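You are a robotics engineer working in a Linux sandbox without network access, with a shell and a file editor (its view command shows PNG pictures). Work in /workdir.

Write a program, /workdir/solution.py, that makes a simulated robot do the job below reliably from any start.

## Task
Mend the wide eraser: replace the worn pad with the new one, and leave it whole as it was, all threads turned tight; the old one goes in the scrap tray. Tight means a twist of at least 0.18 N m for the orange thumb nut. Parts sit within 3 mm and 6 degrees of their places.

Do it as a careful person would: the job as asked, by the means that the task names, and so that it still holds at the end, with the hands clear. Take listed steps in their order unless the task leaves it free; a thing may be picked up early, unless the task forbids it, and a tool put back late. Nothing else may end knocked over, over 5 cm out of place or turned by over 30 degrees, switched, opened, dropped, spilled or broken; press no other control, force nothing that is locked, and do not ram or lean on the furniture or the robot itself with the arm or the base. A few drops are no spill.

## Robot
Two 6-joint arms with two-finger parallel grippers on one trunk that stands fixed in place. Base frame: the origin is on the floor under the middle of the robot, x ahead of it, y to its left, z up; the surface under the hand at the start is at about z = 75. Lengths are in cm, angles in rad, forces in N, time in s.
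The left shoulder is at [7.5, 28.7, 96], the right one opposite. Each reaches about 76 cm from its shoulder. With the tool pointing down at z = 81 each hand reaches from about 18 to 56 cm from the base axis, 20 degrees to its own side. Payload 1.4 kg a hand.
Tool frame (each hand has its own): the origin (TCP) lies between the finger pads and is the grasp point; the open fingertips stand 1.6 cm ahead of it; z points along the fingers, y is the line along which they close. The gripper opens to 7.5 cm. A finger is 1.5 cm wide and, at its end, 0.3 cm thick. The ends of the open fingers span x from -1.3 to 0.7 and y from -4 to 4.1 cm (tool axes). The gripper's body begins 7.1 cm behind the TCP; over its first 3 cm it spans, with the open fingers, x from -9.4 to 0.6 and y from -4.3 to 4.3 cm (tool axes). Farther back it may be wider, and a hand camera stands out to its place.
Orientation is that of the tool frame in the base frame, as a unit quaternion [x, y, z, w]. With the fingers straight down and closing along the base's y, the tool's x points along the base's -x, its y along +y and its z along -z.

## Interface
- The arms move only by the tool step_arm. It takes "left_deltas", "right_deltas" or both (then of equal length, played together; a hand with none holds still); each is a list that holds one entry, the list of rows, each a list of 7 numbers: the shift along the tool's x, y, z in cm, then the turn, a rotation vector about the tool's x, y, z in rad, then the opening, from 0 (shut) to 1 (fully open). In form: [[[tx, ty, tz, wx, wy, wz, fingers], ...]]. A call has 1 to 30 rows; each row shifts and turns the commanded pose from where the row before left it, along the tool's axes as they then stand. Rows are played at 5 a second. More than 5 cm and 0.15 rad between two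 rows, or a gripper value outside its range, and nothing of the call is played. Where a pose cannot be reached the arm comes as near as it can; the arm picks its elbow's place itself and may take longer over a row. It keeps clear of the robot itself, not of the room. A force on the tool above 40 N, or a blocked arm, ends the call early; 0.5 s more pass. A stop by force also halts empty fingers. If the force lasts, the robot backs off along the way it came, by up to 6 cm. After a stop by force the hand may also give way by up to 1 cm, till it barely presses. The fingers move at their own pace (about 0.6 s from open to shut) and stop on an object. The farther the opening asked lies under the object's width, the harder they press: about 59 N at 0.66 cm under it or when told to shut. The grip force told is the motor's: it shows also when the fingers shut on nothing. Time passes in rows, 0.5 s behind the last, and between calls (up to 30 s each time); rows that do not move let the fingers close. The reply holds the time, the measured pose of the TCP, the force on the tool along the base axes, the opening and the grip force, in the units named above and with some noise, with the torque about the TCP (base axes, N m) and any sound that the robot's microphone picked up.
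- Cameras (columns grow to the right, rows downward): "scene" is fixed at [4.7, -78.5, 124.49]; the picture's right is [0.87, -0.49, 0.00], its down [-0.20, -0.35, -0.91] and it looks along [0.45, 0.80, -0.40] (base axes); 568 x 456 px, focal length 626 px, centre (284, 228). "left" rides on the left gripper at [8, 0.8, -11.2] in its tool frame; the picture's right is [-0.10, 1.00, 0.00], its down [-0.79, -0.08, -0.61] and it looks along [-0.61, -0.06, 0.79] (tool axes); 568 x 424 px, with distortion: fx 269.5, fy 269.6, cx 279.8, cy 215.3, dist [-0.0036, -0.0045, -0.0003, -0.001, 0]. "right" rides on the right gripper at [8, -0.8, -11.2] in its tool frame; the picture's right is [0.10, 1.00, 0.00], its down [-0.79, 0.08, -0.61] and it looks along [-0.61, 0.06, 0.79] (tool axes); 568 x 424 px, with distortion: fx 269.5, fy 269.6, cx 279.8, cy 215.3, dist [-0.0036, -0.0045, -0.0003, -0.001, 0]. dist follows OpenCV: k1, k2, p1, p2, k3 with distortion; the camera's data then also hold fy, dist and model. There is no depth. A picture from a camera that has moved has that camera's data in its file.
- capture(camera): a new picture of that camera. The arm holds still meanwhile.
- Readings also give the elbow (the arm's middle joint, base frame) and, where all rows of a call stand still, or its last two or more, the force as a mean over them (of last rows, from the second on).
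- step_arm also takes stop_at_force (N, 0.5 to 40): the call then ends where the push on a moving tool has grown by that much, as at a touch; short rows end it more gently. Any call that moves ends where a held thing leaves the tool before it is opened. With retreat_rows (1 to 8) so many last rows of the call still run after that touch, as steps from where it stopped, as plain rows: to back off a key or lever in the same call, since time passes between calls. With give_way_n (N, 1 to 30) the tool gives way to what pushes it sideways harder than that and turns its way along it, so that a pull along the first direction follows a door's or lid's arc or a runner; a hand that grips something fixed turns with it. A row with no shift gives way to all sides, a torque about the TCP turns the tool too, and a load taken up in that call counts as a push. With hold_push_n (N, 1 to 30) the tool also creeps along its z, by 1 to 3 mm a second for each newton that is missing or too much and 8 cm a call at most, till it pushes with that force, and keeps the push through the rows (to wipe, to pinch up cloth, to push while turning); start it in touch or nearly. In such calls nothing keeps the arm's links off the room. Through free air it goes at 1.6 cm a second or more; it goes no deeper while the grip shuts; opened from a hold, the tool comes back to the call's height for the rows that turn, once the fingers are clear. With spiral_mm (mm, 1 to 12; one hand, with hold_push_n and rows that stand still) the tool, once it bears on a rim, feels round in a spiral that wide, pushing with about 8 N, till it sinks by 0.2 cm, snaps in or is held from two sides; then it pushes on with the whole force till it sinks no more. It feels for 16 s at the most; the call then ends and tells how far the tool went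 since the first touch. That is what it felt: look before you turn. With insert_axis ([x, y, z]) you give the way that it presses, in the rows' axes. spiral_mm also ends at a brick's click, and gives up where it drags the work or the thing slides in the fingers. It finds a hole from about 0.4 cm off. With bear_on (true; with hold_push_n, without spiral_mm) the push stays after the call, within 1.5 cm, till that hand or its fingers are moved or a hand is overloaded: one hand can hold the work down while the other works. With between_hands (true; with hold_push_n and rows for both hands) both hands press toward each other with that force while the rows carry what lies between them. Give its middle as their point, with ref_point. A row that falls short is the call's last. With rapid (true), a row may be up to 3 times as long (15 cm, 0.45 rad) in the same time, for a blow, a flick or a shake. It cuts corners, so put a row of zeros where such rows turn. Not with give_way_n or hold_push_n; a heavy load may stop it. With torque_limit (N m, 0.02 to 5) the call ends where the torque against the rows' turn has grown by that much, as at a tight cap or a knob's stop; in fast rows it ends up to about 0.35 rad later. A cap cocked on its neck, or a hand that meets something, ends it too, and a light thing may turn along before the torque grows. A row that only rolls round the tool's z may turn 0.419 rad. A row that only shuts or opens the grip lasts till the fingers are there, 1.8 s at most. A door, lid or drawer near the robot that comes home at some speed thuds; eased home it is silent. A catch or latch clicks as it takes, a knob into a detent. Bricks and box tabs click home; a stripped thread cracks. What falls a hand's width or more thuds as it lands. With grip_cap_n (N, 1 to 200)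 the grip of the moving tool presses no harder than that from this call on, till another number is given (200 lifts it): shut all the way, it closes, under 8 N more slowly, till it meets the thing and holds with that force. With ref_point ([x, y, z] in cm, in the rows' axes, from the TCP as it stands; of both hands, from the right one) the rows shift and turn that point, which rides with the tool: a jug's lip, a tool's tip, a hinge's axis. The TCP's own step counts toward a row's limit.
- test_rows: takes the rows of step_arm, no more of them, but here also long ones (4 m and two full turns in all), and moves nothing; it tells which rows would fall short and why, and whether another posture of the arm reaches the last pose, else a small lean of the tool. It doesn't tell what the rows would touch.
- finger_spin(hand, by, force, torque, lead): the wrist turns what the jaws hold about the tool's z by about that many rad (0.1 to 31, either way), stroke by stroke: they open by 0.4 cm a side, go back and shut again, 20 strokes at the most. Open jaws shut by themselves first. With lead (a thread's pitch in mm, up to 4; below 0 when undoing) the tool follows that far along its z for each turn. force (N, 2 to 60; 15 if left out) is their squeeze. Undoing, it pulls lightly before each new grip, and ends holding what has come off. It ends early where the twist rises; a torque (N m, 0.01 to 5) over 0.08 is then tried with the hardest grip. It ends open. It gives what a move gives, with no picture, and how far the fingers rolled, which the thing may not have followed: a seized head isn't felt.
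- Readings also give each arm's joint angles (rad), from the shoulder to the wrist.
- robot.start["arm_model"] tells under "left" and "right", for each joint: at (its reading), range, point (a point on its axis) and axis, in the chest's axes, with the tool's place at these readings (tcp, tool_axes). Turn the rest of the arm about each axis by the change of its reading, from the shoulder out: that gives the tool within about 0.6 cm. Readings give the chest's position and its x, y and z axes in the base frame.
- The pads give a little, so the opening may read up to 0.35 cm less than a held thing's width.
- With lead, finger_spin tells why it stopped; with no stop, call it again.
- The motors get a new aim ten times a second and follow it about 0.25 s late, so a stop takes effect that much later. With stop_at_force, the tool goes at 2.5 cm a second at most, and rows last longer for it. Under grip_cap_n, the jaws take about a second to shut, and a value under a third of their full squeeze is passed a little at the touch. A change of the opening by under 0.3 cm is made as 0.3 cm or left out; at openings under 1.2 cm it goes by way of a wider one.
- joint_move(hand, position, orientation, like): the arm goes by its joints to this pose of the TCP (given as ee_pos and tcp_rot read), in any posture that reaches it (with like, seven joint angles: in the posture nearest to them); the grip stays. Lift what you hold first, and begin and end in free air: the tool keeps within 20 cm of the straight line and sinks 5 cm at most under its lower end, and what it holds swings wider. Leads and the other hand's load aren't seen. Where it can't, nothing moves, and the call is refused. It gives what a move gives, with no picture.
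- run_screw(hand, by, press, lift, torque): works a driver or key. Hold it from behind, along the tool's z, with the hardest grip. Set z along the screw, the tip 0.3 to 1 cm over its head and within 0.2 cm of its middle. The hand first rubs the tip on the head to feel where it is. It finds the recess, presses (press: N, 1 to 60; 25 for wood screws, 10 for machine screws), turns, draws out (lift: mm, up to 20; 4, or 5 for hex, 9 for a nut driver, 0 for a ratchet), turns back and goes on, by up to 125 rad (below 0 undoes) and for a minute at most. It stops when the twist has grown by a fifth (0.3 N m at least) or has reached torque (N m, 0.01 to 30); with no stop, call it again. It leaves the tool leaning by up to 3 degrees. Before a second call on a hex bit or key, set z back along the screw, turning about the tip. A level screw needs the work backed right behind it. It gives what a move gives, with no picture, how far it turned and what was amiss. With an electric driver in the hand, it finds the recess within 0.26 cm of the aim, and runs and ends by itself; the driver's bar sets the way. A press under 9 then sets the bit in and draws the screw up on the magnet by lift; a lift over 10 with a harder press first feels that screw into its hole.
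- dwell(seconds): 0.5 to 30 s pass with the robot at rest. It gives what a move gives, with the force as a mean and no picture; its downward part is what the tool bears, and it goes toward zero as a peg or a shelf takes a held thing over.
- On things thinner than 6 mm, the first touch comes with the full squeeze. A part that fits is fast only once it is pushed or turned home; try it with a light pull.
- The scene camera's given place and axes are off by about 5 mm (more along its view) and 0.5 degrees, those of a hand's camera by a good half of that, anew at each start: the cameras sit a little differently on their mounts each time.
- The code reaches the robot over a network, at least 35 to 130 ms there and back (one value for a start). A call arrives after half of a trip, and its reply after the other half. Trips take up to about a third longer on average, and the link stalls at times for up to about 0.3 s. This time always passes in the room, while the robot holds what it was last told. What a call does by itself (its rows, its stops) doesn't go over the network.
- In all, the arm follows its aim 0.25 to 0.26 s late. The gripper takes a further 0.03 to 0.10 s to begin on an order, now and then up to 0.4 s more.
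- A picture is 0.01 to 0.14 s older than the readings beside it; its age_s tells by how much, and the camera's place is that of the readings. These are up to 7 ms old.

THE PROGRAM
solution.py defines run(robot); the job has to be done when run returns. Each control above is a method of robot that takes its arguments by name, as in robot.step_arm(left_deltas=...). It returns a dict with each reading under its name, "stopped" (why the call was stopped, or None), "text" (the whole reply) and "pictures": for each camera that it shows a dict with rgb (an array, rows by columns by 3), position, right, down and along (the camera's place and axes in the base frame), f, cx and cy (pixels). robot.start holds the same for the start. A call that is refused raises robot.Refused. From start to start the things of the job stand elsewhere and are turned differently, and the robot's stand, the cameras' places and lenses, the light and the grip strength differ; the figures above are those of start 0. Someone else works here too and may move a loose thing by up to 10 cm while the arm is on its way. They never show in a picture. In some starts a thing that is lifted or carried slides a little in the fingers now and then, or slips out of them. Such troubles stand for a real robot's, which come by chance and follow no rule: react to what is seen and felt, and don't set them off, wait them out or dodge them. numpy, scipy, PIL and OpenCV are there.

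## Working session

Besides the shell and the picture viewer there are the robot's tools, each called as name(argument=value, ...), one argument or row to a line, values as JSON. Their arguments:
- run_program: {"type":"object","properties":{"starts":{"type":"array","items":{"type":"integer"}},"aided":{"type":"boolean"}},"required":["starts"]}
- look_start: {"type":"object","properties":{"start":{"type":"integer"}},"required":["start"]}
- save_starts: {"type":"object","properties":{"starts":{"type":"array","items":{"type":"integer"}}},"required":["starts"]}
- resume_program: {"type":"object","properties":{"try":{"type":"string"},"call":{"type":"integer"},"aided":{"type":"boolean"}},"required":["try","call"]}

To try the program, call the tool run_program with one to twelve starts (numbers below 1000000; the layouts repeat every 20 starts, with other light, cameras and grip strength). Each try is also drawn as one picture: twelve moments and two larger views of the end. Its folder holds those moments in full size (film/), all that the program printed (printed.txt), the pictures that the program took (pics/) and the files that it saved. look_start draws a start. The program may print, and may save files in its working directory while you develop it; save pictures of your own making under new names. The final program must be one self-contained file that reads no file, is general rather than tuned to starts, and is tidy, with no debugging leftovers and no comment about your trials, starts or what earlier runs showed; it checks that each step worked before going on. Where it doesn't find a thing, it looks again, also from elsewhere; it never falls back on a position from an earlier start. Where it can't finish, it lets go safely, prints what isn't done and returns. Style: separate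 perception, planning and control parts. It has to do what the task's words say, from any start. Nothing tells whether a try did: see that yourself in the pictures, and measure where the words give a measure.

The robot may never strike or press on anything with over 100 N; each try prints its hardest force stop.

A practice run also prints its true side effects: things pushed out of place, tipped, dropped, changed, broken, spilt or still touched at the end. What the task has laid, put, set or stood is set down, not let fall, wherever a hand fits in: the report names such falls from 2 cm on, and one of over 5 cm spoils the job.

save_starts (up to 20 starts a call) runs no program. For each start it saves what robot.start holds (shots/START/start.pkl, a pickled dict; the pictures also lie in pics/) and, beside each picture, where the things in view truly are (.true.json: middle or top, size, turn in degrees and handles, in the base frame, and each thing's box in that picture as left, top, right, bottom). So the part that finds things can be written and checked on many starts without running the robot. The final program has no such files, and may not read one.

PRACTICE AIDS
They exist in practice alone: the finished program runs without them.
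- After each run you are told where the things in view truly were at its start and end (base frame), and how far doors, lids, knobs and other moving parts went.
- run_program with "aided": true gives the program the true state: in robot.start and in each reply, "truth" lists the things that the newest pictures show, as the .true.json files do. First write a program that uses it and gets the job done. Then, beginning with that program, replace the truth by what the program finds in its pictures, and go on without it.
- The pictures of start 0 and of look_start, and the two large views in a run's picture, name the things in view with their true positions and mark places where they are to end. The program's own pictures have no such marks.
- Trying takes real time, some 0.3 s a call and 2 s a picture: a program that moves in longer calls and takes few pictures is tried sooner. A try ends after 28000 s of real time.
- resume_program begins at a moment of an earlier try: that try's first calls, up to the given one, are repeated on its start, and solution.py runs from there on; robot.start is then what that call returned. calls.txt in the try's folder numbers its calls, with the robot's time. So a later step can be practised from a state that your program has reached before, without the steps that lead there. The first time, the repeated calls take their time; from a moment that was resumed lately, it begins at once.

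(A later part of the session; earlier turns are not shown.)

```bash
cd /workdir; cat src/f_world.py src/g_plan.py
```

```text
# ======================================================================================
# Perception: what is known of the room
# ======================================================================================


class Link:
    """The way to the robot; it keeps the newest readings."""

    def __init__(self, robot):
        self.robot, self.reply = robot, robot.start

    def call(self, control, **arguments):
        self.reply = getattr(self.robot, control)(**arguments)
        return self.reply

    def picture(self, camera):
        return self.robot.capture(camera=camera)["pictures"][camera]

    def read(self, side, name):
        return self.reply[f"{side}_{name}"]

    def reading(self, side):
        return pose(self.read(side, "ee_pos"), Rotation.from_quat(self.read(side, "tcp_rot")).as_matrix())


@dataclass(eq=False)
class Thing:
    """A thing with its pose on what holds it: the eraser, the board, a hand, or None if unknown."""
    kind: Kind
    seat: np.ndarray = None
    holder: str = None
    placed: np.ndarray = None
    doubt: np.ndarray = None

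    def put(self, holder, placed, doubt=None):
        self.holder, self.placed, self.doubt = holder, placed, doubt

    def seated(self):
        self.put("eraser", self.seat)
        return self


@dataclass
class Match:
    """A fit together with what the estimate had expected of it."""
    fit: Fit
    guess: np.ndarray
    slopes: np.ndarray
    doubt: np.ndarray


ON_BOARD = doubt_of(0.5, 0.03, 0.004, 0.06)
JUST_FOUND = doubt_of(1.0, 0.03, 0.004, 0.25)
IN_JAWS = np.diag(np.square([0.15, 0.03, 0.13, 0.005, 0.015, 0.005]))
SLID_IN_JAWS = np.diag(np.square([0.35, 0.03, 0.5, 0.005, 0.12, 0.005]))
PINCH = shift(z=1.1)


class World:
    """Follows the hands, the eraser and its parts through the pictures."""

    def __init__(self, link):
        self.link, self.estimate = link, Estimate()
        self.nuts = [Thing(NUT, shift(x, 0, NUT_SEAT)).seated() for x in STUDS]
        self.washers = [Thing(WASHER, shift(x, 0, WASHER_SEAT)).seated() for x in STUDS]
        self.outer_pads = [Thing(NEW_PAD, shift(x, 0, PAD_SEAT)).seated() for x in POCKETS[::2]]
        self.frame = Thing(FRAME, shift(z=FRAME_SEAT)).seated()
        self.worn_pad, self.new_pad = Thing(WORN_PAD, shift(z=PAD_SEAT)).seated(), Thing(NEW_PAD, shift(z=PAD_SEAT))
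        self.tray = Thing(TRAY)
        self.things = [*self.nuts, *self.washers, *self.outer_pads, self.frame, self.worn_pad, self.new_pad, self.tray]
        self.board, self.ground = None, np.zeros(GRID.shape[:2])
        self.eraser_known = self.eraser_in_view = False
        self.tints, self.mounts, self.grasps = {}, {}, {}
        self.view = self.eye = None
        for side in SIDES:
            self.estimate.tie_to_reading(side, link.reading(side))
            self.mounts[side] = self.find_mount(side)

    def find_mount(self, side):
        """Where a camera truly sits on its hand, from how it sees the fingers."""
        view = self.develop(side, self.link.reply["pictures"][side])
        told = inv(self.link.reading(side)) @ view.camera
        outline = finger_outline(self.link.read(side, "opening"))
        fit = fit_outline(view, lambda _: outline, inv(told), carried(doubt_of(0.3, 0.3, 0.004, 0.004), inv(told)), 20)
        return inv(fit.placed) if fit.score > 0.5 else told

    def develop(self, camera, picture):
        self.view, self.eye = View(picture, self.tints.get(camera)), camera
        self.tints.setdefault(camera, self.view.board_tint)
        return self.view

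    def tool(self, side, state=None):
        return self.estimate.true_tool(side, self.link.reading(side), state)

    def camera(self, state=None):
        """The true pose of the camera that took the newest picture."""
        return self.tool(self.eye, state) @ self.mounts[self.eye] if self.eye in SIDES else self.view.camera

    @property
    def eraser(self):
        return self.estimate.eraser()

    def held_by(self, side):
        return next((thing for thing in self.things if thing.holder == side), None)

    def pose_of(self, thing):
        if thing.holder in SIDES:
            return self.tool(thing.holder) @ thing.placed
        return self.eraser @ thing.placed if thing.holder == "eraser" else thing.placed

    def eraser_solids(self, without=()):
        parts = [thing for thing in self.things if thing.holder == "eraser" and thing not in without]
        return BODY.solids() + [solid for part in parts for solid in part.kind.solids(*part.placed[[0, 2], 3].round(1))]

    def bodies(self, without=(), hands=True):
        """All that is known to be there, as (solids, pose) pairs."""
        bodies = [(thing.kind.solids(), self.pose_of(thing)) for thing in self.things
                  if thing not in without and (thing.holder == "board" or hands and thing.holder in SIDES)]
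        if self.eraser_known and BODY not in without:
            bodies.append((self.eraser_solids(without), self.eraser))
        if hands:
            bodies += [(gripper_solids(round(self.link.read(side, "opening"), 1)), self.tool(side)) for side in SIDES]
        return bodies

    def hiding(self, *without):
        """What may hide a thing in the newest picture, in its camera's frame."""
        back = inv(self.camera())
        return [(solids, back @ placed) for solids, placed in self.bodies(without)]

    def match(self, solids, place, doubt, others, **options):
        """Fit solids that should lie at place(state), give or take doubt."""
        guess, slopes = self.estimate.linearise(lambda state: inv(self.camera(state)) @ place(state))
        doubt = doubt + slopes @ self.estimate.doubt @ slopes.T
        if self.eye not in SIDES:
            doubt = doubt + doubt_of(0.8, 0.6, 0.01, 0.01)
        return Match(best_fit(self.view, solids, guess, doubt, others, **options), guess, slopes, doubt)

    def take_in(self, match):
        self.estimate.absorb(match.slopes, match.doubt, to_twist(inv(match.guess) @ match.fit.placed), match.fit.doubt)

    def look(self, camera):
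        """Take a picture and learn from it where the hand, what it holds and the eraser are."""
        self.study(camera, self.link.picture(camera))

    def study(self, camera, picture):
        self.develop(camera, picture)
        if camera in SIDES:
            self.estimate.age(camera, self.link.reading(camera))
            self.follow_held()
        self.eraser_in_view = self.follow_eraser() if self.eraser_known else self.find_eraser()

    def follow_eraser(self):
        """Tells whether the eraser shows; if it is not quite where it was, it is sought more widely."""
        self.estimate.loosen_eraser(0.02, 0.001)
        solids, others = self.eraser_solids(), self.hiding(BODY)
        match = self.match(solids, self.estimate.eraser, 1e-8 * np.eye(6), others, tries=4)
        if match.fit.support < 30:
            return False
        if match.fit.score < 0.56 and match.fit.support > 90:
            before = copy.deepcopy(self.estimate)
            self.estimate.loosen_eraser(0.7, 0.06)
            wider = self.match(solids, self.estimate.eraser, 1e-8 * np.eye(6), others, tries=12)
            if wider.fit.score > max(match.fit.score + 0.08, 0.5) and wider.fit.support > 70:
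                match = wider
            else:
                self.estimate.restore(before)
        if match.fit.score < 0.42:
            return self.find_eraser()
        self.take_in(match)
        return True

    def find_eraser(self):
        solids, others, before = self.eraser_solids(), self.hiding(BODY), copy.deepcopy(self.estimate)
        found = []
        for place in likely_places(self.view, self.camera(), BODY, others, 2):
            for along in (0.0, -2.0, 2.0):
                half_turns = np.round((yaw_of(before.eraser()) - yaw_of(place)) / np.pi)
                self.estimate.set_eraser(place @ flat(along, 0, 0, np.pi * half_turns), 1.5, 0.1)
                match = self.match(solids, self.estimate.eraser, 1e-8 * np.eye(6), others, tries=4)
                if match.fit.score > 0.6 and match.fit.support > 120:
                    self.take_in(match)
                    found.append((match.fit.merit, copy.deepcopy(self.estimate)))
                self.estimate.restore(before)
        if found:
            self.estimate.restore(max(found, key=lambda entry: entry[0])[1])
            self.estimate.loosen_eraser(0.3, 0.01)
            self.eraser_known = True
        return bool(found)

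    def grasped(self, thing, side, grip):
        """The jaws have centred and squared a thing, which was to be gripped with the tool at grip."""
        off = to_twist(inv(self.tool(side) @ PINCH) @ self.pose_of(thing) @ grip @ PINCH) * [1, 0, 1, 0, 1, 0]
        self.grasps[side] = PINCH @ from_twist(off) @ inv(grip @ PINCH)
        thing.put(side, self.grasps[side])

    def follow_held(self):
        thing, mount = self.held_by(self.eye), self.mounts[self.eye]
        if thing is None:
            return
        grasp, others = self.grasps[self.eye], self.hiding(thing)
        firm, slid = (carried(doubt, inv(PINCH) @ grasp) for doubt in (IN_JAWS, SLID_IN_JAWS))
        fit = best_fit(self.view, thing.kind.solids(), inv(mount) @ grasp, firm, others, tries=3)
        off = to_twist(inv(grasp) @ mount @ fit.placed)
        if fit.score < 0.55 or off @ inv(firm) @ off > 9:
            wider = best_fit(self.view, thing.kind.solids(), inv(mount) @ grasp, slid, others, 0.7, 14)
            if wider.score > max(fit.score + 0.04, 0.52):
                fit, self.grasps[self.eye] = wider, mount @ wider.placed
        if fit.score > 0.42:
            thing.placed = mount @ fit.placed

    def follow(self, thing):
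        """Find a loose thing in the newest picture: where it was, or else anywhere on the board."""
        others = self.hiding(thing)
        if thing.holder == "board" and self.settle_on(thing, [thing.placed], thing.doubt, others, 0.55):
            return True
        places = [place for place in likely_places(self.view, self.camera(), thing.kind, others)
                  if self.board is None or self.over_edge(place_of(place)) < 1]
        turns = (0.0,) if thing.kind.round or thing.kind is FRAME else (0.0, np.pi / 2)
        return self.settle_on(thing, [place @ turn(Z * by) for place in places for by in turns], JUST_FOUND, others, 0.6)

    def settle_on(self, thing, places, doubt, others, least):
        """Take the best fit of a thing near one of places, if it is good enough."""
        matches = [self.match(thing.kind.solids(), lambda _, place=place: place, doubt, others, tries=4) for place in places]
        matches = [match for match in matches if match.fit.score > least and match.fit.support > 14 + thing.kind.size[0] * 4]
        if not matches:
            return False
        match = max(matches, key=lambda match: match.fit.merit)
        if thing.kind is not TRAY:
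            self.take_in(match)
        seen = self.camera() @ match.fit.placed
        yaw = yaw_of(seen)
        if thing.holder == "board":
            yaw = yaw_of(thing.placed) + (0 if thing.kind.round else wrap(yaw - yaw_of(thing.placed), np.pi))
        thing.put("board", flat(*seen[:2, 3], BOARD_Z, yaw), ON_BOARD)
        return True

    def offset_from_seat(self, thing):
        """How a part that should be on the eraser lies against its place, or None if it does not show there."""
        fit = self.match(thing.kind.solids(), lambda state: self.estimate.eraser(state) @ thing.placed,
                         doubt_of(0.15, 0.2, 0.05, 0.04), self.hiding(thing), enough=0.75).fit
        if fit.score < 0.5 or fit.support < 12:
            return None
        return inv(self.eraser @ thing.placed) @ self.camera() @ fit.placed

    def map_board(self):
        shades = seen_from_above(self.view, self.camera(), 0.0, self.hiding())
        self.ground += 1.0 * is_shade(shades, "board") - is_shade(shades, "wood") - 0.3 * is_shade(shades, "grey")
        self.board = board_place(np.clip(self.ground, -1, 1))

    def over_edge(self, points):
        """How far points lie outside the board."""
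        return (np.abs(apply(inv(self.board), points)[..., :2]) - np.array(BOARD_SIZE) / 2).max(axis=-1)


# ======================================================================================
# Planning: room for the hands
# ======================================================================================

DOWN = np.diag([-1.0, 1.0, -1.0])
TILTS = (0.0, 0.17, 0.33, 0.48, 0.62, -0.17, -0.33)
JOINT_STIFFNESS = np.array([80.0, 80.0, 80.0, 10.0, 10.0, 10.0])
PRESS = 15.0
FINGERTIPS = np.array([(0.64, 0.0, 1.57), (-0.45, 0.0, 1.57)])


def facing(heading, tilt=0.0):
    """The tool's axes with the fingers down and the camera behind them, then tilted to point along heading."""
    return rot(Z * heading) @ rot(-Y * tilt) @ DOWN


def heading_of(tool):
    return np.arctan2(-tool[0, 1], tool[1, 1])


def bearing_of(side, point):
    way = point - arm_base(side)
    return np.arctan2(way[1], way[0])


def grip_on(kind, heading, tilt):
    """The tool's pose in the frame of a thing that it grips."""
    axes = facing(heading, tilt)
    pinch = axes @ [0.1 + 0.5 * tilt, 0.0, 1.2]
    return pose((-pinch[0], -pinch[1], kind.tip_height - (FINGERTIPS @ axes[2]).min()), axes)


def opening_for(kind):
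    return min(kind.across + 2.1, FULL_OPENING)


@functools.lru_cache(maxsize=None)
def hand_points(opening):
    """Points on the underside of the fingers, the gripper's body and the camera, in the tool's frame."""
    points = []
    for z in (1.57, 1.0, 0.35, -0.4, -1.2, -2.0, -3.0, -4.0, -5.5):
        wing = np.interp(z, (-5.5, -1.55, 0.35, 1.57), (-5.6, -2.8, -1.56, -0.45))
        thick = np.interp(z, (-5.5, -0.95, 1.57), (2.4, 0.7, 0.3))
        points += [(x, side * (opening / 2 + y), z) for x in np.linspace(wing, 0.7, 3) for y in (0, thick) for side in (1, -1)]
    points += itertools.product(np.linspace(-9.4, 0.8, 7), np.linspace(-4.5, 4.5, 6), [-6.9])
    points += itertools.product((5.5, 8.0, 10.5), (-2.8, 0.0, 2.8), (-9.6, -13.0))
    return np.array(points)


def underside(kind):
    """Points on the lower edges of a thing."""
    length, width = np.array(kind.size[:2]) / 2
    if kind.round:
        return length * Cylinder.fan(10)
    corners = np.array([(length, width, 0), (-length, width, 0), (-length, -width, 0), (length, -width, 0)])
    return np.vstack([corners, *(along_line(a, b, 0.9)[0] for a, b in zip(corners, np.roll(corners, 1, axis=0)))])


class Terrain:
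    """A map of how high things stand, each widened by spare.

    Beside the board it rises, most steeply behind it, to keep the hands off what stands there."""

    STEP, CORNER = 0.25, np.array([-4.0, -72.0])
    CELLS = CORNER + STEP * np.mgrid[:576, :352][::-1].transpose(1, 2, 0)

    def __init__(self, bodies, board, spare):
        self.heights = np.full(self.CELLS.shape[:2], BOARD_Z, np.float32)
        for solids, placed in bodies:
            for solid in solids:
                layer = np.zeros_like(self.heights)
                self.paint(layer, apply(placed, solid.corners), np.max)
                for hollow in solid.hollows:
                    self.paint(layer, apply(placed, hollow.corners), np.min)
                np.maximum(self.heights, layer, out=self.heights)
        reach = 2 * round(spare / self.STEP) + 1
        self.heights = cv2.dilate(self.heights, cv2.getStructuringElement(cv2.MORPH_ELLIPSE, (reach, reach)))
        if board is not None:
            along, across = np.moveaxis((self.CELLS - board[:2, 3]) @ board[:2, :2], -1, 0)
            behind = across * np.sign(board[0, 1]) - BOARD_SIZE[1] / 2
            aside = np.maximum(np.abs(along) - BOARD_SIZE[0] / 2, np.abs(across) - BOARD_SIZE[1] / 2)
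            rise = np.maximum(np.minimum(1.7 * (behind - 2), 28), np.minimum(0.6 * (aside - 2), 10))
            self.heights = np.maximum(self.heights, BOARD_Z + rise)

    def paint(self, layer, corners, pick):
        cells = np.round((corners[:, :2] - self.CORNER) / self.STEP).astype(np.int32)
        cv2.fillConvexPoly(layer, cv2.convexHull(cells), float(pick(corners[:, 2])))

    def headroom(self, poses, points):
        """For each pose, how far the lowest of points that ride on it is over what stands below."""
        moved = apply(poses, points)
        cells = np.clip(np.round((moved[..., :2] - self.CORNER) / self.STEP), 0, np.array(self.heights.shape[::-1]) - 1).astype(int)
        return (moved[..., 2] - self.heights[cells[..., 1], cells[..., 0]]).min(axis=-1)


def joint_slack(joints):
    return np.minimum(joints - JOINT_RANGE[:, 0], JOINT_RANGE[:, 1] - joints).min(axis=-1)


def pressing(side, joints, force):
    """The joint angles to ask for, so that the soft arm at joints bears straight down with a force."""
    drops = [(tool_at(side, joints + step) @ PINCH - tool_at(side, joints) @ PINCH)[2, 3] for step in 1e-5 * np.eye(6)]
    return joints - force * np.array(drops) / 1e-3 / JOINT_STIFFNESS


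# ======================================================================================
# Planning: which hand does what, and along which way
# ======================================================================================


@dataclass
class Move:
    """A hand, its grip on a thing, and the pose to which it brings the thing."""
    side: str
    grip: np.ndarray
    goal: np.ndarray


@dataclass
class Sweep:
    """The headings between which a hand can turn a nut."""
    side: str
    tilt: float
    low: float
    high: float


@dataclass
class Goals:
    """Poses that a thing may be brought to, with what speaks against each."""
    poses: np.ndarray
    costs: np.ndarray


class Planner:
    def __init__(self, world):
        self.world = world
        self.reserved = []

    def terrain(self, spare, *without, extra=()):
        return Terrain([*self.world.bodies(without, hands=False), *extra], self.world.board, spare)

    def strain(self, side, tools):
        """What speaks against each tool pose; infinite where the arm cannot take it."""
        joints, spare = self.world.estimate.true_joints(side, tools)
        slack = np.minimum(joint_slack(joints), spare / 6)
        camera = place_of(tools @ self.world.mounts[side])
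        cramped = np.maximum(20 - norm(camera[..., :2] * [1, 0.6], axis=-1), 0) / 5 + np.maximum(spare - 24, 0) / 8
        cost = 0.03 / np.maximum(slack, 0.01) + 0.1 * np.abs(joints[..., 5]) + cramped ** 2
        return np.where(slack > 0.04, cost, np.inf)

    def joints(self, side, tool):
        """The joint readings for a true tool pose; where the wrist lacks range the tool leans outward."""
        for _ in range(15):
            joints, spare = self.world.estimate.true_joints(side, tool)
            lack = max(joints[3] - JOINT_RANGE[3, 1] + 0.025, (0.2 - spare) / 10)
            if lack < 0.002:
                break
            axis = rot(Z * bearing_of(side, place_of(tool))) @ -Y
            tool = pose(place_of(tool), rot(axis * min(0.4 * lack, 0.08)) @ tool[:3, :3])
        return np.clip(joints, JOINT_RANGE[:, 0] + 0.02, JOINT_RANGE[:, 1] - 0.02)

    def glide(self, side, start, end, step, swing=0.12):
        """Poses from start to end, straight in space and turning the way that the wrist can."""
        change = joints_for(side, end)[0] - joints_for(side, start)[0]
        turned = SIDES[side] * (change[5] - change[0])
        turned += wrap(heading_of(end) - heading_of(start) - turned)
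        lean = rotvec((rot(Z * turned) @ start[:3, :3]).T @ end[:3, :3])
        way = place_of(end) - place_of(start)
        count = int(np.ceil(max(norm(way) / step, (abs(turned) + norm(lean)) / swing, 1e-6)))
        return np.array([pose(place_of(start) + s * way, rot(Z * s * turned) @ start[:3, :3] @ rot(s * lean))
                         for s in np.linspace(0, 1, count + 1)])

    def route(self, side, end, opening):
        """Poses that take the hand over all that stands on its way; what it carries is kept low."""
        start, load = self.world.tool(side), self.world.held_by(side)
        points = hand_points(round(opening, 1))
        if load:
            points = np.vstack([points, apply(load.placed, underside(load.kind))])
        line = self.glide(side, start, end, 1.3 if load else 3.5, 0.1 if load else 0.25)
        needed = (0.9 if load else 1.5) - self.terrain(1.3 if load else 2.5).headroom(line, points)
        if not load:
            needed = np.maximum(needed, BOARD_Z + 7.0 - apply(line, points)[..., 2].min(axis=1))
        heights = np.pad(line[:, 2, 3] + needed, 1, "edge")
        heights = np.max([heights[:-2], heights[1:-1], heights[2:], line[:, 2, 3] * (not load)], axis=0)
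        heights = np.minimum(np.maximum.accumulate(np.maximum(heights, [start[2, 3]] + [0] * (len(line) - 1))),
                             np.maximum.accumulate(np.maximum(heights[::-1], [end[2, 3]] + [0] * (len(line) - 1)))[::-1])
        line[:, 2, 3] = heights
        corners = [start, *line, end]
        return [tool for a, b in zip(corners, corners[1:]) if norm(a - b) > 0.01
                for tool in self.glide(side, a, b, 1.6 if load else 3.8, 0.3)[1:]]

    def rest_pose(self, side):
        return pose((23.0, 39.0 * SIDES[side], 100.0), facing(0.3 * SIDES[side]))

    def viewpoints(self, point, distance, sides=tuple(SIDES), heading=None):
        """Hands and poses from which a point shows beyond the fingertips, the easiest first."""
        terrain, options = self.terrain(3.0), []
        for side, swing, tilt in itertools.product(sides, np.arange(-1.6, 1.7, 0.4), (0.0, 0.2, 0.4, 0.6, -0.2)):
            facing_to = bearing_of(side, point) + swing
            axes = facing(facing_to, tilt)
            tool = pose(point - axes @ apply(self.world.mounts[side], distance * unit(np.array([0, -0.33, 1])))[0], axes)
            cost = self.strain(side, tool) + abs(tilt) + (0 if heading is None else abs(wrap(facing_to - heading)))
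            if np.isfinite(cost) and terrain.headroom(tool, hand_points(FULL_OPENING)) > 2.5:
                options.append((cost, side, tool))
        return [option[1:] for option in sorted(options, key=lambda option: option[0])]

    def sweeps(self, nut):
        """Ways to turn a nut, those with the longest strokes first."""
        stud, terrain, options = place_of(self.world.eraser @ nut.seat), self.terrain(0.3, nut), []
        for side, tilt in itertools.product(SIDES, TILTS):
            headings = bearing_of(side, stud) + np.arange(-2.3, 2.35, 0.1)
            tools = np.array([pose(stud) @ grip_on(NUT, heading, tilt) for heading in headings])
            costs = self.strain(side, tools) + self.strain(side, raised(tools, 2.0))
            joints = self.world.estimate.true_joints(side, tools)[0]
            usable = [np.isfinite(cost) and room > 0 and joint_slack(pressing(side, angles, 1.3 * PRESS)) > 0.03
                      for cost, room, angles in zip(costs, terrain.headroom(tools, hand_points(4.4)), joints)]
            run = longest_run(usable)[1:-1]
            if len(run) > 6:
                low, high = headings[run[[0, -1]]]
                options.append((4 / (high - low) + 2 * abs(tilt) + 0.5 * np.median(costs[run]), Sweep(side, tilt, low, high)))
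        return [sweep for _, sweep in sorted(options, key=lambda option: option[0])]

    def effort(self, side, kind, tools, terrain):
        """What speaks against taking up or letting go of a thing with the tool at each of tools."""
        costs = self.strain(side, tools) + 0.5 * self.strain(side, raised(tools, 4.5))
        for opening in (kind.across, opening_for(kind)):
            usable = np.flatnonzero(np.isfinite(costs))
            costs[usable[terrain.headroom(tools[usable], hand_points(opening)) < -0.03]] = np.inf
        return costs

    @staticmethod
    def grips(kind, tilt):
        return np.array([grip_on(kind, heading, tilt) for heading in np.arange(0, 2 * np.pi - 0.01, kind.symmetry)])

    def moves(self, thing, goals):
        """Ways to bring a thing to one of goals, the easiest first."""
        start, terrain, options = self.world.pose_of(thing), self.terrain(0.35, thing), []
        if thing.holder in SIDES:
            takes = [(0.0, thing.holder, inv(thing.placed))]
        else:
            takes = []
            for side, tilt in itertools.product(SIDES, TILTS):
                grips = self.grips(thing.kind, tilt)
                costs = self.effort(side, thing.kind, start @ grips, terrain) + 2 * abs(tilt) + (tilt < 0) * 0.3
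                takes += [(costs[k], side, grips[k]) for k in np.argsort(costs)[:2] if np.isfinite(costs[k])]
        for cost, side, grip in takes:
            costs = cost + goals.costs + self.effort(side, thing.kind, goals.poses @ grip, terrain)
            costs += 0.05 * np.arccos(np.clip(goals.poses[:, :3, 0] @ start[:3, 0], -1, 1))
            options += [(costs[k], Move(side, grip, goals.poses[k])) for k in np.argsort(costs)[:3] if np.isfinite(costs[k])]
        return [move for _, move in sorted(options, key=lambda option: option[0])]

    def seat_goals(self, thing):
        yaws = [0.0] if thing.kind is FRAME else np.arange(0, 2 * np.pi - 0.01, thing.kind.symmetry)
        poses = np.array([self.world.eraser @ thing.seat @ turn(Z * yaw) for yaw in yaws])
        return Goals(poses, np.zeros(len(poses)))

    def tray_goals(self):
        spots = list(itertools.product((-2.0, 0.0, 2.0), (-1.5, 0.0, 1.5), [TRAY_FLOOR], np.arange(12) * np.pi / 6))
        return Goals(np.array([self.world.tray.placed @ flat(*spot) for spot in spots]), 0.25 * norm(np.array(spots)[:, :2], axis=1))

    def parking_goals(self, thing, within=16.0):
        """Free places on the board near a thing."""
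        start, kind = self.world.pose_of(thing), thing.kind
        steps = np.arange(-within, within + 0.1, within / 8)
        yaws = np.arange(-0.9, 1.0, 0.3) if kind is FRAME else np.arange(-6, 6) * np.pi / 6
        turned = np.array([flat(*start[:2, 3], BOARD_Z, yaw_of(start) + yaw) for yaw in yaws])
        shifts = np.array([shift(x, y) for x, y in itertools.product(steps, steps)])
        poses = (shifts[:, None] @ turned).reshape(-1, 4, 4)
        costs = 0.06 * norm(shifts[:, :2, 3], axis=1)[:, None] + (0.8 if kind is FRAME else 0.0) * np.abs(yaws)
        reserved = self.reserved if kind is not FRAME else ()
        free = self.terrain(1.4 if kind is FRAME else 2.4, thing, extra=reserved).headroom(poses, underside(kind)) > -0.1
        free &= self.world.over_edge(apply(poses, underside(kind))).max(axis=1) < (-1.0 if kind is FRAME else -3.0)
        for pad in (other for other in self.world.things if other is not thing and other.holder == "board"):
            if pad.kind in (NEW_PAD, WORN_PAD):
                free &= norm(apply(poses, underside(kind))[..., :2] - pad.placed[:2, 3], axis=-1).min(axis=1) > 5.0
        return Goals(poses[free], costs.ravel()[free])

    def relay_goals(self, thing, goals):
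        """Places on the board from which some hand can bring a thing on to goals."""
        places, terrain = self.parking_goals(thing, 28.0), self.terrain(0.35, thing)
        onward = np.full(len(places.poses), np.inf)
        for side, tilt in itertools.product(SIDES, TILTS[:4]):
            for grip in self.grips(thing.kind, tilt)[::6 if thing.kind.round else 1]:
                last = (goals.costs + self.effort(side, thing.kind, goals.poses @ grip, terrain)).min() + 2 * tilt
                if np.isfinite(last):
                    onward = np.minimum(onward, last + self.effort(side, thing.kind, places.poses @ grip, terrain))
        return Goals(places.poses, 0.3 * places.costs + onward)

    def reserve_for(self, thing):
        """Keep a parking place free for a thing that comes off later."""
        self.reserved = [(thing.kind.solids(), move.goal) for move in self.moves(thing, self.parking_goals(thing))[:1]]


def longest_run(flags):
    """The indices of the longest unbroken series of true flags."""
    runs = [list(group) for flag, group in itertools.groupby(range(len(flags)), lambda k: bool(flags[k])) if flag]
    return np.array(max(runs, key=len, default=[]), int)
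```

```bash
cd /workdir; cat src/h_control.py; cat dev/exp13.py dev/rig.py dev/core.py dev/lg.py dev/py
```

```text
# ======================================================================================
# Control: one arm
# ======================================================================================

DOWN = np.diag([-1.0, 1.0, -1.0])


def pointing_down(point, heading):
    """The tool's pose with the fingers down and the camera behind them, seen along heading."""
    return pose(point, rot(Z * heading) @ DOWN)


def heading_of(tool):
    return yaw_of(tool[:3, :3] @ DOWN)


class Link:
    """The way to the robot; it keeps the newest readings."""

    def __init__(self, robot):
        self.robot = robot
        self.reply = robot.start

    def call(self, control, **arguments):
        self.reply = getattr(self.robot, control)(**arguments)
        return self.reply

    def picture(self, camera):
        return View(self.robot.capture(camera=camera)["pictures"][camera])


class Arm:
    """Moves one hand to poses that it is truly to have, against sag, friction and offsets."""

    def __init__(self, link, side, estimate):
        self.link, self.side, self.estimate = link, side, estimate
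        self.aim = self.reading
        self.jaws = min(1.0, self.opening / FULL_OPENING)
        self.mount = inv(self.reading) @ View(link.reply["pictures"][side]).camera
        estimate.tie_to_reading(side, self.reading)

    def read(self, name):
        return self.link.reply[f"{self.side}_{name}"]

    @property
    def reading(self):
        return pose(self.read("ee_pos"), Rotation.from_quat(self.read("tcp_rot")).as_matrix())

    @property
    def opening(self):
        return self.read("opening")

    @property
    def tool(self):
        return self.estimate.true_tool(self.side, self.reading)

    @property
    def camera(self):
        return self.tool @ self.mount

    def play(self, aims, **options):
        """Command a series of poses; tells whether all were played."""
        for first in range(0, len(aims), 30):
            rows = []
            for aim in aims[first:first + 30]:
                rows.append([*to_twist(inv(self.aim) @ aim).tolist(), float(self.jaws)])
                self.aim = aim
            reply = self.link.call("step_arm", **{f"{self.side}_deltas": [rows]}, **options)
            if reply["stopped"] or "out of reach" in reply["text"]:
                self.aim = self.reading
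                return False
        return True

    def glide(self, start, end, step, swing=0.12):
        """Poses from start to end, straight in space and turning the way the wrist can."""
        joints = [joints_for(self.side, p)[0] for p in (start, end)]
        change = joints[1] - joints[0]
        bearing = SIDES[self.side] * (change[5] - change[0])
        heading = bearing + wrap(heading_of(end) - heading_of(start) - bearing)
        lean = rotvec((rot(Z * heading) @ start[:3, :3]).T @ end[:3, :3])
        way = place_of(end) - place_of(start)
        count = int(np.ceil(max(norm(way) / step, (abs(heading) + norm(lean)) / swing, 1e-6)))
        return [pose(place_of(start) + s * way, rot(Z * s * heading) @ start[:3, :3] @ rot(s * lean))
                for s in np.arange(1, count + 1) / count]

    def move(self, *targets, step=3.0, swing=0.12, **options):
        aims = [self.aim]
        for target in targets:
            aims += self.glide(aims[-1], self.estimate.reading_for(self.side, target), step, swing)
        return self.play(aims[1:], **options)

    def miss(self, target):
        """The shift and turn, along the base axes, that the readings lack from a target's."""
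        wanted, reading = self.estimate.reading_for(self.side, target), self.reading
        return place_of(wanted) - place_of(reading), rotvec(wanted[:3, :3] @ reading[:3, :3].T)

    def nudge(self, way, twist=(0, 0, 0), step=3.0, **options):
        aim = pose(place_of(self.aim) + way, rot(twist) @ self.aim[:3, :3])
        return self.play(self.glide(self.aim, aim, step), **options)

    def settle(self, target, within=0.06, tries=8):
        for _ in range(tries):
            way, twist = self.miss(target)
            if norm(way) < within and norm(twist) < 0.008 + within / 10:
                return True
            self.nudge(0.7 * way, 0.7 * twist)
        return False

    def set_jaws(self, opening, **options):
        self.jaws = float(np.clip(opening / FULL_OPENING, 0, 1))
        self.play([self.aim], **options)
import sys;sys.path.insert(0,'/workdir/dev')
from rig import *
import traceback
def slack(g,h,T):
    q,sp=g.est.true_joints(h,T);return min((q-JOINT_RANGE[:,0]).min(),(JOINT_RANGE[:,1]-q).min(),sp/5)
def run(robot):
    g=Rig(robot)
    try: job(g,int(os.getcwd().split('start')[-1]))
    except Exception: traceback.print_exc(file=sys.stdout)
    g.p.save()
def job(g,start):
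    A=g.arms;E=g.est.eraser;t0=time.time();cur=[None]
    mode={14:'own',1:'builtin',3:'ride',13:'own'}[start]
    st=dict(nuts=[-1,1],washers=[-1,1],frame=True,mid='worn')
    def upd(): g.S=eraser_solids(**st)
    def truth(name,near):
        T=g.p.thing(name)
        if not T: g.p.capture(camera='scene');T=g.p.thing(name)
        if not T: return None
        return min(T,key=lambda t:norm(np.array(t['centre'][:2])-near[:2]))
    def tr(name,near):
        t=truth(name,near);b=truth('wide eraser body',near)
        print('   TRUTH',name,t and (t['centre'],t['yaw'],t['tilt'],t['foot_top_z']),'body',b and (b['centre'],b['yaw']),'real %.0f'%(time.time()-t0))
    def use(h):
        if cur[0]!=h:
            o='left' if h=='right' else 'right'
            a=A[o];a.move(pose([0,0,max(0,92-a.tool[2,3])])@a.tool,pointing_down([28,36*SIDES[o],99],0),step=4.5);cur[0]=h
        return A[h]
    def up(a,z=86.5):
        a.move(pose([0,0,max(0,z-a.tool[2,3])])@a.tool,step=1.5)
    def best(cands): return max(cands,key=lambda c:min(slack(g,c[0],pose([0,0,d])@T) for T in c[1:] for d in(0,4))-.05*abs(g.est.true_joints(c[0],c[1])[0][5]))
    def bearing(h,p): d=p[:2]-arm_base(h)[:2];return np.arctan2(d[1],d[0])
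    def goto(h,T,ex=()):
        a=use(h);up(a);a.move(pose([0,0,max(3.5,87-T()[2,3])])@T(),step=4);g.est.loosen_eraser(.1,.005);g.see(h,ex)
        a.move(pose([0,0,2])@T(),step=1.5);g.see(h,ex);a.settle(pose([0,0,2])@T(),.12,3);a.move(T(),step=1);a.settle(T(),.1,4);g.see(h,ex);return a
    side=1 if apply(E(),[0,1,0])[0]>E()[0,3] else -1
    B=truth('mending board',np.zeros(3));Bp=flat(*B['centre'],np.radians(B['yaw']));npad=truth('new pad',np.zeros(3))
    def free(p): q=apply(inv(Bp),p);return min(16-abs(q[1]),norm(p[:2]-npad['centre'][:2])-3)
    fs=max((1,-1),key=lambda s:min(free(apply(E(),[x,8.5*s,0])) for x in(-12,-6,0,6,12)));print('frame side',fs)
    def nutarm(e): return min(SIDES,key=lambda h:abs(norm(apply(E(),[10*e,0,0])[:2]-arm_base(h)[:2])-33))
    def at(h,e,z,d): p=apply(E(),[10*e,0,z]);return pointing_down(p,bearing(h,p)+d)
    def rows(a,items,**o):
        R=[]
        for T,op in items:
            aim=a.aim if T is None else g.est.reading_for(a.side,T);R.append([*to_twist(inv(a.aim)@aim).tolist(),op/7.5]);a.aim=aim;a.jaws=op/7.5
        r=g.link.call('step_arm',**{a.side+'_deltas':[R]},**o)
        if r['stopped'] or 'out of reach' in r['text']: a.aim=a.reading
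        return r['stopped']
    def grab(a,cap,name,part):
        a.set_jaws(0,grip_cap_n=cap);g.show('grip '+name,a.side);return inv(a.tool)@part
    def lay(a,held,where,ex,name,op):
        T=where@inv(held);a.move(pose([0,0,max(0,a.tool[2,3]-T[2,3])])@T,step=2);g.see(a.side,ex);tr(name,place_of(where));a.move(pose([0,0,.6])@T,step=1.5);a.move(pose([0,0,-.35])@T,step=.3);g.show('laid '+name,a.side);print('   z',(a.tool@held)[2,3]-where[2,3]);a.set_jaws(op);up(a,84);g.see(a.side);tr(name,place_of(where))
    park={}
    for e in(-1,1):
        h=nutarm(e);a=use(h);a.set_jaws(4.6);up(a)
        for d,z in((0,13),(-1.2,10),(1.2,10)): a.move(at(h,e,z,d),step=4.5,swing=.14);g.see(h)
        a=goto(h,lambda:at(h,e,6.22,-1.8))
        for k in range(12):
            z=6.22+min(.6,.058*k)
            if k==0:
                a.set_jaws(0,grip_cap_n=200)
                for d in(.03,.06,.09,.12,.16,.2): a.move(at(h,e,z,-1.8+d));g.show('undo',h)
            rows(a,[(None,2.2)]*2+[(at(h,e,z+.058*s,-1.6+3.4*s if k==0 else -1.8+3.6*s),2.2) for s in np.arange(1,10)/9]+[(None,4.4)]*2+[(at(h,e,z+.058,1.8-3.6*s),4.4) for s in np.arange(1,10)/9],rapid=True)
            if e in st['nuts']: st['nuts'].remove(e)
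            upd();g.S+=nut_solids(10*e,NUT_SEAT+min(.6,.058*k+.058));g.est.loosen_eraser(.15,.01);g.see(h,quiet=k%4>0)
        tr('orange thumb nut',apply(E(),[10*e,0,0]))
        if mode=='ride': upd();continue
        upd();a.move(at(h,e,6.82,0),swing=.4,rapid=True);g.see(h);a.settle(at(h,e,6.82,0),.1,4);held=grab(a,25,'nut',E()@shift(10*e,0,4.8));ex=[(nut_solids(),held)]
        a.move(at(h,e,8.8,0),step=.6);g.see(h,ex);park['nut',e]=E()@shift(10*e+e*5.5,0,0);lay(a,held,park['nut',e],ex,'orange thumb nut',4.6)
        a=goto(h,lambda:at(h,e,5.1,0));held=grab(a,20,'washer',E()@shift(10*e,0,3.4));st['washers'].remove(e);upd();ex=[(washer_solids(),held)]
        a.move(at(h,e,8.4,0),step=.6);g.see(h,ex);park['washer',e]=E()@shift(10*e,-fs*6.5,0);lay(a,held,park['washer',e],ex,'thick brass washer',4.6)
    g.mark('nuts_off')
    on=lambda z,d,P=None:(E() if P is None else P)@pointing_down([0,0,z],d)
    fp=E()@shift(0,8.5*fs,0)
    h,T,_=best([(h,on(4.3,d),on(1.7,d,fp)) for h in SIDES for d in(0,np.pi)]);fh=h;fd=heading_of(T)-yaw_of(E());print('frame arm',h,fd,slack(g,h,T))
    use(h).set_jaws(7.5);a=goto(h,lambda:on(4.3,fd));held=grab(a,200,'frame',E()@shift(0,0,2.6));st['frame']=False;st['washers']=[];upd();ex=[(frame_solids(),held)]
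    for z in(5,6,7,8.6): a.move(on(z,fd),step=.4);g.show('frame up',h);g.see(h,ex);tr('pad frame',place_of(E()))
    lay(a,held,fp,ex,'pad frame',7.5);g.mark('frame_off')
    for e in(-1,1): tr('orange thumb nut',apply(E(),[10*e,0,0]));tr('thick brass washer',apply(E(),[10*e,0,0]))
    tray=truth('scrap tray',np.zeros(3));tp=lambda d:flat(*tray['centre'][:2],76.3,d)
    h='right';_,T=best([(h,on(4.9,d)) for d in(0,np.pi)]);d=heading_of(T)-yaw_of(E());print('worn slack',slack(g,h,T))
    use(h).set_jaws(6.5);a=goto(h,lambda:on(4.9,d));held=grab(a,15,'worn',E()@shift(0,0,2.2));st['mid']=None;upd();ex=[(pad_solids('worn'),held)]
    a.move(on(8.9,d),step=.6);g.show('worn up',h);g.see(h,ex);tr('worn pad',place_of(E()))
    lay(a,held,tp(bearing(h,np.array(tray['centre']))+d),ex,'worn pad',6)
    up(a,88);a.move(pointing_down(place_of(E())+[-4,-4,11],bearing(h,place_of(E()))));g.see(h);g.mark('worn_off')
    def loose(name,near):
        t=truth(name,near);return flat(*t['centre'][:2],BOARD_Z,np.radians(t['yaw']))
    def fetch(h,name,near,T,cap,op):
        a=use(h);a.set_jaws(op);up(a);a.move(pose([0,0,7])@T(loose(name,near)),step=4);g.see(h);P=loose(name,near);a=goto(h,lambda:T(P));held=grab(a,cap,name,P);a.move(pose([0,0,7.2])@T(P),step=1.2);return a,held
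    def insert(a,held,ex,x,entry,seat,name,flip=0):
        h=a.side;tgt=lambda z,o=(0,0):E()@flat(x+o[0],o[1],z,flip)@inv(held)
        part=lambda:place_of(inv(E())@a.tool@held)-[x,0,0]
        a.move(tgt(max(entry,5.8)+1),step=2.5);g.see(h,ex);a.move(tgt(entry+.5),step=1);g.see(h,ex);a.settle(tgt(entry+.5),.1,4);g.see(h,ex);a.settle(tgt(entry+.5),.1,4);print('  above',part());tr(name,apply(E(),[x,0,0]))
        if name[0] in'ot' and x>0: a.nudge([.3,0,0]);print('  off on purpose',part())
        a.nudge([0,0,-1.3],step=.3);g.show('down '+name,h);print('  at',part());g.see(h,ex,True);tr(name,apply(E(),[x,0,0]))
        if part()[2]>entry-.25:
            if mode=='builtin': a.play([a.aim]*3,hold_push_n=6,spiral_mm=6);a.aim=a.reading
            else: a.play([pose([r*np.cos(t),r*np.sin(t),-.2])@a.aim for r,t in zip([*np.linspace(.15,.55,26),.4,.2,.1,0],np.arange(30)*.8)])
            g.show('spiral',h);print('  at',part());g.est.loosen_eraser(.2,.01);g.see(h,ex);tr(name,apply(E(),[x,0,0]))
        a.nudge([0,0,seat-.5-(place_of(inv(E())@g.est.true_tool(h,a.aim)@held)[2])],step=.4);g.show('seat '+name,h);print('  at',part());g.est.loosen_eraser(.2,.01);g.see(h,ex);tr(name,apply(E(),[x,0,0]))
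    NP=loose('new pad',np.zeros(3));c=best([(h,on(2.7,d,NP),on(4.9,d2)) for h in SIDES for d in(0,np.pi) for d2 in(0,np.pi)]);d=heading_of(c[1])-yaw_of(NP);d2=heading_of(c[2])-yaw_of(E())
    a,held=fetch(c[0],'new pad',np.zeros(3),lambda P:on(2.7,d,P),15,6.5);insert(a,held,[(pad_solids('felt'),held)],0,2.9,2.2,'new pad',d2-d);a.set_jaws(6.5);up(a);st['mid']='felt';upd();g.see(a.side);tr('new pad',place_of(E()));g.mark('new_in')
    a,held=fetch(fh,'pad frame',place_of(fp),lambda P:on(1.7,fd+yaw_of(E())-yaw_of(P)+wrap(yaw_of(P)-yaw_of(E()),np.pi),P),200,7.5)
    flip=np.round(wrap(heading_of(on(0,fd))-heading_of(E()@inv(held)))/np.pi)*np.pi
    insert(a,held,[(frame_solids(),held)],0,5.8,2.6,'pad frame',flip);a.set_jaws(7.5);up(a);st['frame']=True;upd();g.see(a.side);tr('pad frame',place_of(E()));g.mark('frame_on')
    for e in(-1,1): tr('orange thumb nut',apply(E(),[10*e,0,0]));tr('thick brass washer',apply(E(),[10*e,0,0]))
    for e in(-1,1):
        h=nutarm(e)
        if mode!='ride':
            for kind,name,z,seat,cap,sol in(('washer','thick brass washer',1.7,3.4,20,washer_solids()),('nut','orange thumb nut',2.02,4.8,25,nut_solids())):
                a,held=fetch(h,name,place_of(park[kind,e]),lambda P:pointing_down(place_of(P)+Z*z,bearing(h,place_of(P))),cap,4.6)
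                flip=heading_of(at(h,e,0,0 if kind=='washer' else 1.0))-heading_of(E()@inv(held))
                insert(a,held,[(sol,held)],10*e,5.8,seat,name,flip)
                if kind=='washer': a.set_jaws(4.6);up(a);st['washers'].append(e);upd();g.see(h);tr(name,apply(E(),[10*e,0,0]))
            a.set_jaws(4.4,grip_cap_n=200)
        else:
            use(h).set_jaws(4.4,grip_cap_n=200);a=goto(h,lambda:at(h,e,6.82,1.0))
        a.move(at(h,e,6.7,1.8),swing=.4,rapid=True);g.mark('screw%d'%e);done=False
        for k in range(16):
            z=6.7-min(.5,.058*k)
            rows(a,[(None,2.2)]*3)
            s=rows(a,[(at(h,e,z-.058*s,1.8-3.6*s),2.2) for s in np.arange(1,31)/30] if k>=9 else [(at(h,e,z-.058*s,1.8-3.6*s),2.2) for s in np.arange(1,10)/9],torque_limit=.12,rapid=True)
            g.show('stroke %d'%k,h);g.est.loosen_eraser(.15,.01);g.see(h,quiet=True);tr('orange thumb nut',apply(E(),[10*e,0,0]))
            if s and k>=8:
                d=heading_of(a.tool)-bearing(h,apply(E(),[10*e,0,0]));press=1.2 if e>0 else 0
                if d>-1.2:
                    a.set_jaws(0)
                    for j in range(1,26):
                        a.move(at(h,e,6.22-press,d-.025*j));g.show('tight',h)
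                        if j%3==0: g.p.capture(camera=h);tr('orange thumb nut',apply(E(),[10*e,0,0]))
                        if abs(g.link.reply[h+'_torque'][2])>(.45 if start!=13 else 3): break
                    done=True
            a.set_jaws(4.4)
            if done: break
            g.see(h,quiet=True);a.move(at(h,e,z,1.8),swing=.4,rapid=True)
        up(a);st['nuts'].append(e);upd();g.est.loosen_eraser(.5,.05);g.see(h)
    g.mark('end')
"""Development rig: logging proxy and simple eraser tracking."""
from core import *
class Proxy:
    def __init__(s,robot):
        s._r=robot;s.start=robot.start;s.Refused=robot.Refused;s.log=[('start',{},robot.start)];s.last=robot.start;s.truth=robot.start.get('truth')
    def __getattr__(s,name):
        def f(**k):
            r=getattr(s._r,name)(**k)
            if 't' in r: s.last=r
            if r.get('truth'): s.truth=r['truth']
            for P in r.get('pictures',{}).values(): P['state']={a:b for a,b in s.last.items() if a not in('pictures','text','truth','arm_model')}
            s.log.append((name,k,r));return r
        return f
    def save(s): pickle.dump(s.log,open('log.pkl','wb'))
    def thing(s,name): return [t for t in s.truth if t['name']==name and 'centre' in t]
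    def notes(s):
        skip=('t:','chest','left_','right_','left joints','right joints')
        return ' | '.join(l for l in s.last['text'].split('\n') if not l.startswith(skip))
def eraser_solids(nuts=(-1,1),washers=(-1,1),frame=True,mid='worn'):
    S=body_solids()
    for x in(-PAD_PITCH,PAD_PITCH): S+=pad_solids('felt',x,PAD_SEAT)
    if mid: S+=pad_solids(mid,0,PAD_SEAT)
    if frame: S+=frame_solids(0,FRAME_SEAT)
    for e in washers: S+=washer_solids(e*10,WASHER_SEAT)
    for e in nuts: S+=nut_solids(e*10,NUT_SEAT)
    return S
class Rig:
    def __init__(s,robot,state=None):
        s.p=Proxy(robot);s.link=Link(s.p);s.est=Estimate();s.S=eraser_solids();s.n=0
        if state:
            st=pickle.load(open(state,'rb'));s.est.state,s.est.doubt=st['x'],st['P'];s.arms={}
            for h in SIDES:
                a=Arm.__new__(Arm);a.link,a.side,a.estimate=s.link,h,s.est;a.aim,a.jaws,a.mount=st[h];s.arms[h]=a
            return
        s.arms={h:Arm(s.link,h,s.est) for h in SIDES}
        for h,a in s.arms.items():
            v=View(robot.start['pictures'][h]);c=place_of(a.mount);A=np.eye(6);A[:3,3:]=-np.cross(np.eye(3),c).T
            O=finger_outline(a.opening);f=fit_outline(v,lambda _:O,inv(a.mount),A@doubt_of(.3,.3,.004,.004)@A.T,20);print(h,'fingers',f.score,to_twist(a.mount@f.placed));a.mount=inv(f.placed)
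        n=s.p.thing('orange thumb nut');b=s.p.thing('wide eraser body')[0];d=np.subtract(n[1]['centre'],n[0]['centre']);y=np.radians(b['yaw']);y+=wrap(np.arctan2(d[1],d[0])-y,np.pi)
        s.est.set_eraser(flat(*b['centre'][:2],BOARD_Z,y),.1,.005)
    def mark(s,name):
        pickle.dump(dict(x=s.est.state,P=s.est.doubt,**{h:(a.aim,a.jaws,a.mount) for h,a in s.arms.items()}),open(name+'.pkl','wb'));print('MARK',name,len(s.p.log)-1,'t',s.link.reply['t'])
    def show(s,tag,h):
        a=s.arms[h];r=s.link.reply;rel=inv(s.est.eraser())@a.tool
        print(len(s.p.log)-1,tag,'t',r['t'],'rel',place_of(rel),np.degrees(rotvec(rel[:3,:3]@DOWN)),'aim-read',place_of(a.aim)-place_of(a.reading),'F',r.get(h+'_mean force',r[h+'_wrist_force']),'T',r[h+'_torque'],'o',a.opening,r[h+'_gripper_force'],r['stopped'],s.p.notes())
    def see(s,h,extra=(),quiet=False):
        a=s.arms[h];v=s.link.picture(h);s.est.age(h,a.reading);rd=a.reading
        guess,J=s.est.linearise(lambda x:inv(s.est.true_tool(h,rd,x)@a.mount)@s.est.eraser(x));D=J@s.est.doubt@J.T+np.eye(6)*1e-8
        oth=[(gripper_solids(round(b.opening,1)),inv(a.camera)@b.tool) for b in s.arms.values()]+[(so,inv(a.mount)@p) for so,p in extra]
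        pts=np.array([[10,0,5],[-10,0,5],[0,0,0.]]);sl=np.vstack([pixel_slopes(v,pts,guess,np.tile(n,(3,1))) for n in np.eye(2)]);sig=np.sqrt(np.diag(sl@D@sl.T).max())
        reach=float(np.clip(2.5*sig,4,30));best=fit_body(v,s.S,guess,D,reach,oth)
        rng=np.random.default_rng(0)
        for k in range(25 if sig>4 else 3):
            if best.score>.58 and k>=3: break
            f=fit_body(v,s.S,guess,D,min(reach,20),oth,start=guess@from_twist(rng.multivariate_normal(np.zeros(6),D)))
            if f.score>best.score: best=f
        ch=to_twist(inv(guess)@best.placed)
        if best.score>.35: s.est.absorb(J,D,ch,best.spread)
        if not quiet: print('   see',s.n,'sig %.1f score %.2f n %d'%(sig,best.score,best.count),ch[:3],np.degrees(ch[3:]),'E',s.est.state[34:36],'%.1f'%np.degrees(s.est.state[36]))
        cv2.imwrite('see%03d.png'%s.n,draw(v,[(visible_outline(v,s.S,best.placed,oth),best.placed)],2,(60,40,500,300)));s.n+=1
        return v,best
import glob,pickle,sys,os,time
for _f in sorted(glob.glob('/workdir/src/[a-z]_*.py')): exec(compile(open(_f).read(),_f,'exec'),globals())
np.set_printoptions(precision=2,suppress=True,linewidth=170)
sys.path.insert(0,'/workdir/dev')
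from mont import mont,lab
def load(n): return pickle.load(open(glob.glob('/workdir/runs/%03d_*'%n)[0]+'/log.pkl','rb'))
def read_tool(r,h): return pose(r[h+'_ee_pos'],Rotation.from_quat(r[h+'_tcp_rot']).as_matrix())
def draw(view,items,s=3,crop=None,pad=15):
    im=cv2.convertScaleAbs(view.rgb[:,:,::-1],alpha=110/view.rgb.mean());im=cv2.resize(im,None,fx=s,fy=s,interpolation=cv2.INTER_CUBIC)
    allp=[]
    for o,placed in items:
        if not len(o.points): continue
        px=o.in_picture(view,placed)[0];a=agreement(view,o,placed);allp.append(px)
        for p,v in zip(px,a):
            q=np.round((p+.5)*s-.5).astype(int);im[max(q[1],0):q[1]+2,max(q[0],0):q[0]+2]=(0,255,0) if v>.45 else (255,0,255)
    if crop=='auto' and allp:
        a=np.vstack(allp);crop=[*np.maximum(a.min(0)-pad,0).astype(int),*(a.max(0)+pad).astype(int)]
    if crop is not None and crop!='auto': im=im[int(crop[1]*s):int(crop[3]*s),int(crop[0]*s):int(crop[2]*s)]
    return im
from core import *
def loadrun(n,s): return pickle.load(open('/workdir/runs/%03d_start%d/log.pkl'%(n,s),'rb'))
def pic(L,i):
    (cam,P),=L[i][2]['pictures'].items();return cam,P
def sheet(L,idx,cols,scale=1,crop=None,out='/workdir/v/a.png'):
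    ims=[]
    for i in idx:
        if L[i][0]!='capture': continue
        cam,P=pic(L,i);im=P['rgb'][:,:,::-1];im=cv2.convertScaleAbs(im,alpha=100/im.mean())
        if crop: im=im[crop[1]:crop[3],crop[0]:crop[2]]
        ims.append(lab(cv2.resize(im,None,fx=scale,fy=scale,interpolation=cv2.INTER_CUBIC),'%d %s'%(i,cam)))
    mont(ims,cols,out)
def jac(h,q):
    T=tool_at(h,q);J=[]
    for e in np.eye(6)*1e-5:
        N=tool_at(h,q+e);J.append([*(place_of(N)-place_of(T))/100,*rotvec(N[:3,:3]@T[:3,:3].T)])
    return np.array(J).T/1e-5
def scatter(sets,title='',w=420,h=320,line=False):
    im=np.full((h,w,3),255,np.uint8);a=np.vstack([s for s in sets if len(s)]);lo,hi=a.min(0),a.max(0);hi=hi+1e-9
    f=lambda p:(int(8+(p[0]-lo[0])/(hi[0]-lo[0])*(w-16)),int(h-8-(p[1]-lo[1])/(hi[1]-lo[1])*(h-36)))
    cv2.line(im,f((0,lo[1])),f((0,hi[1])),(200,200,200));cv2.line(im,f((lo[0],0)),f((hi[0],0)),(200,200,200))
    C=[(255,0,0),(0,150,0),(0,0,255),(0,160,200),(200,0,200),(200,200,0),(0,0,0),(120,120,120)]
    for k,s in enumerate(sets):
        for i,p in enumerate(s):
            cv2.circle(im,f(p),1,C[k%8],-1)
            if line and i: cv2.line(im,f(s[i-1]),f(p),C[k%8])
    cv2.putText(im,'%s x %.3g..%.3g y %.3g..%.3g'%(title,lo[0],hi[0],lo[1],hi[1]),(3,14),0,.42,(0,0,0));return im
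PAL=np.array([(90,130,60),(170,170,170),(200,60,160),(80,170,190),(255,80,0),(0,120,255),(0,230,230),(0,0,220),(0,0,0)],np.uint8)
#!/bin/bash
PYTHONPATH=$PYTHONPATH:/workdir/dev OMP_NUM_THREADS=1 OPENBLAS_NUM_THREADS=1 exec python3 "$@"
```

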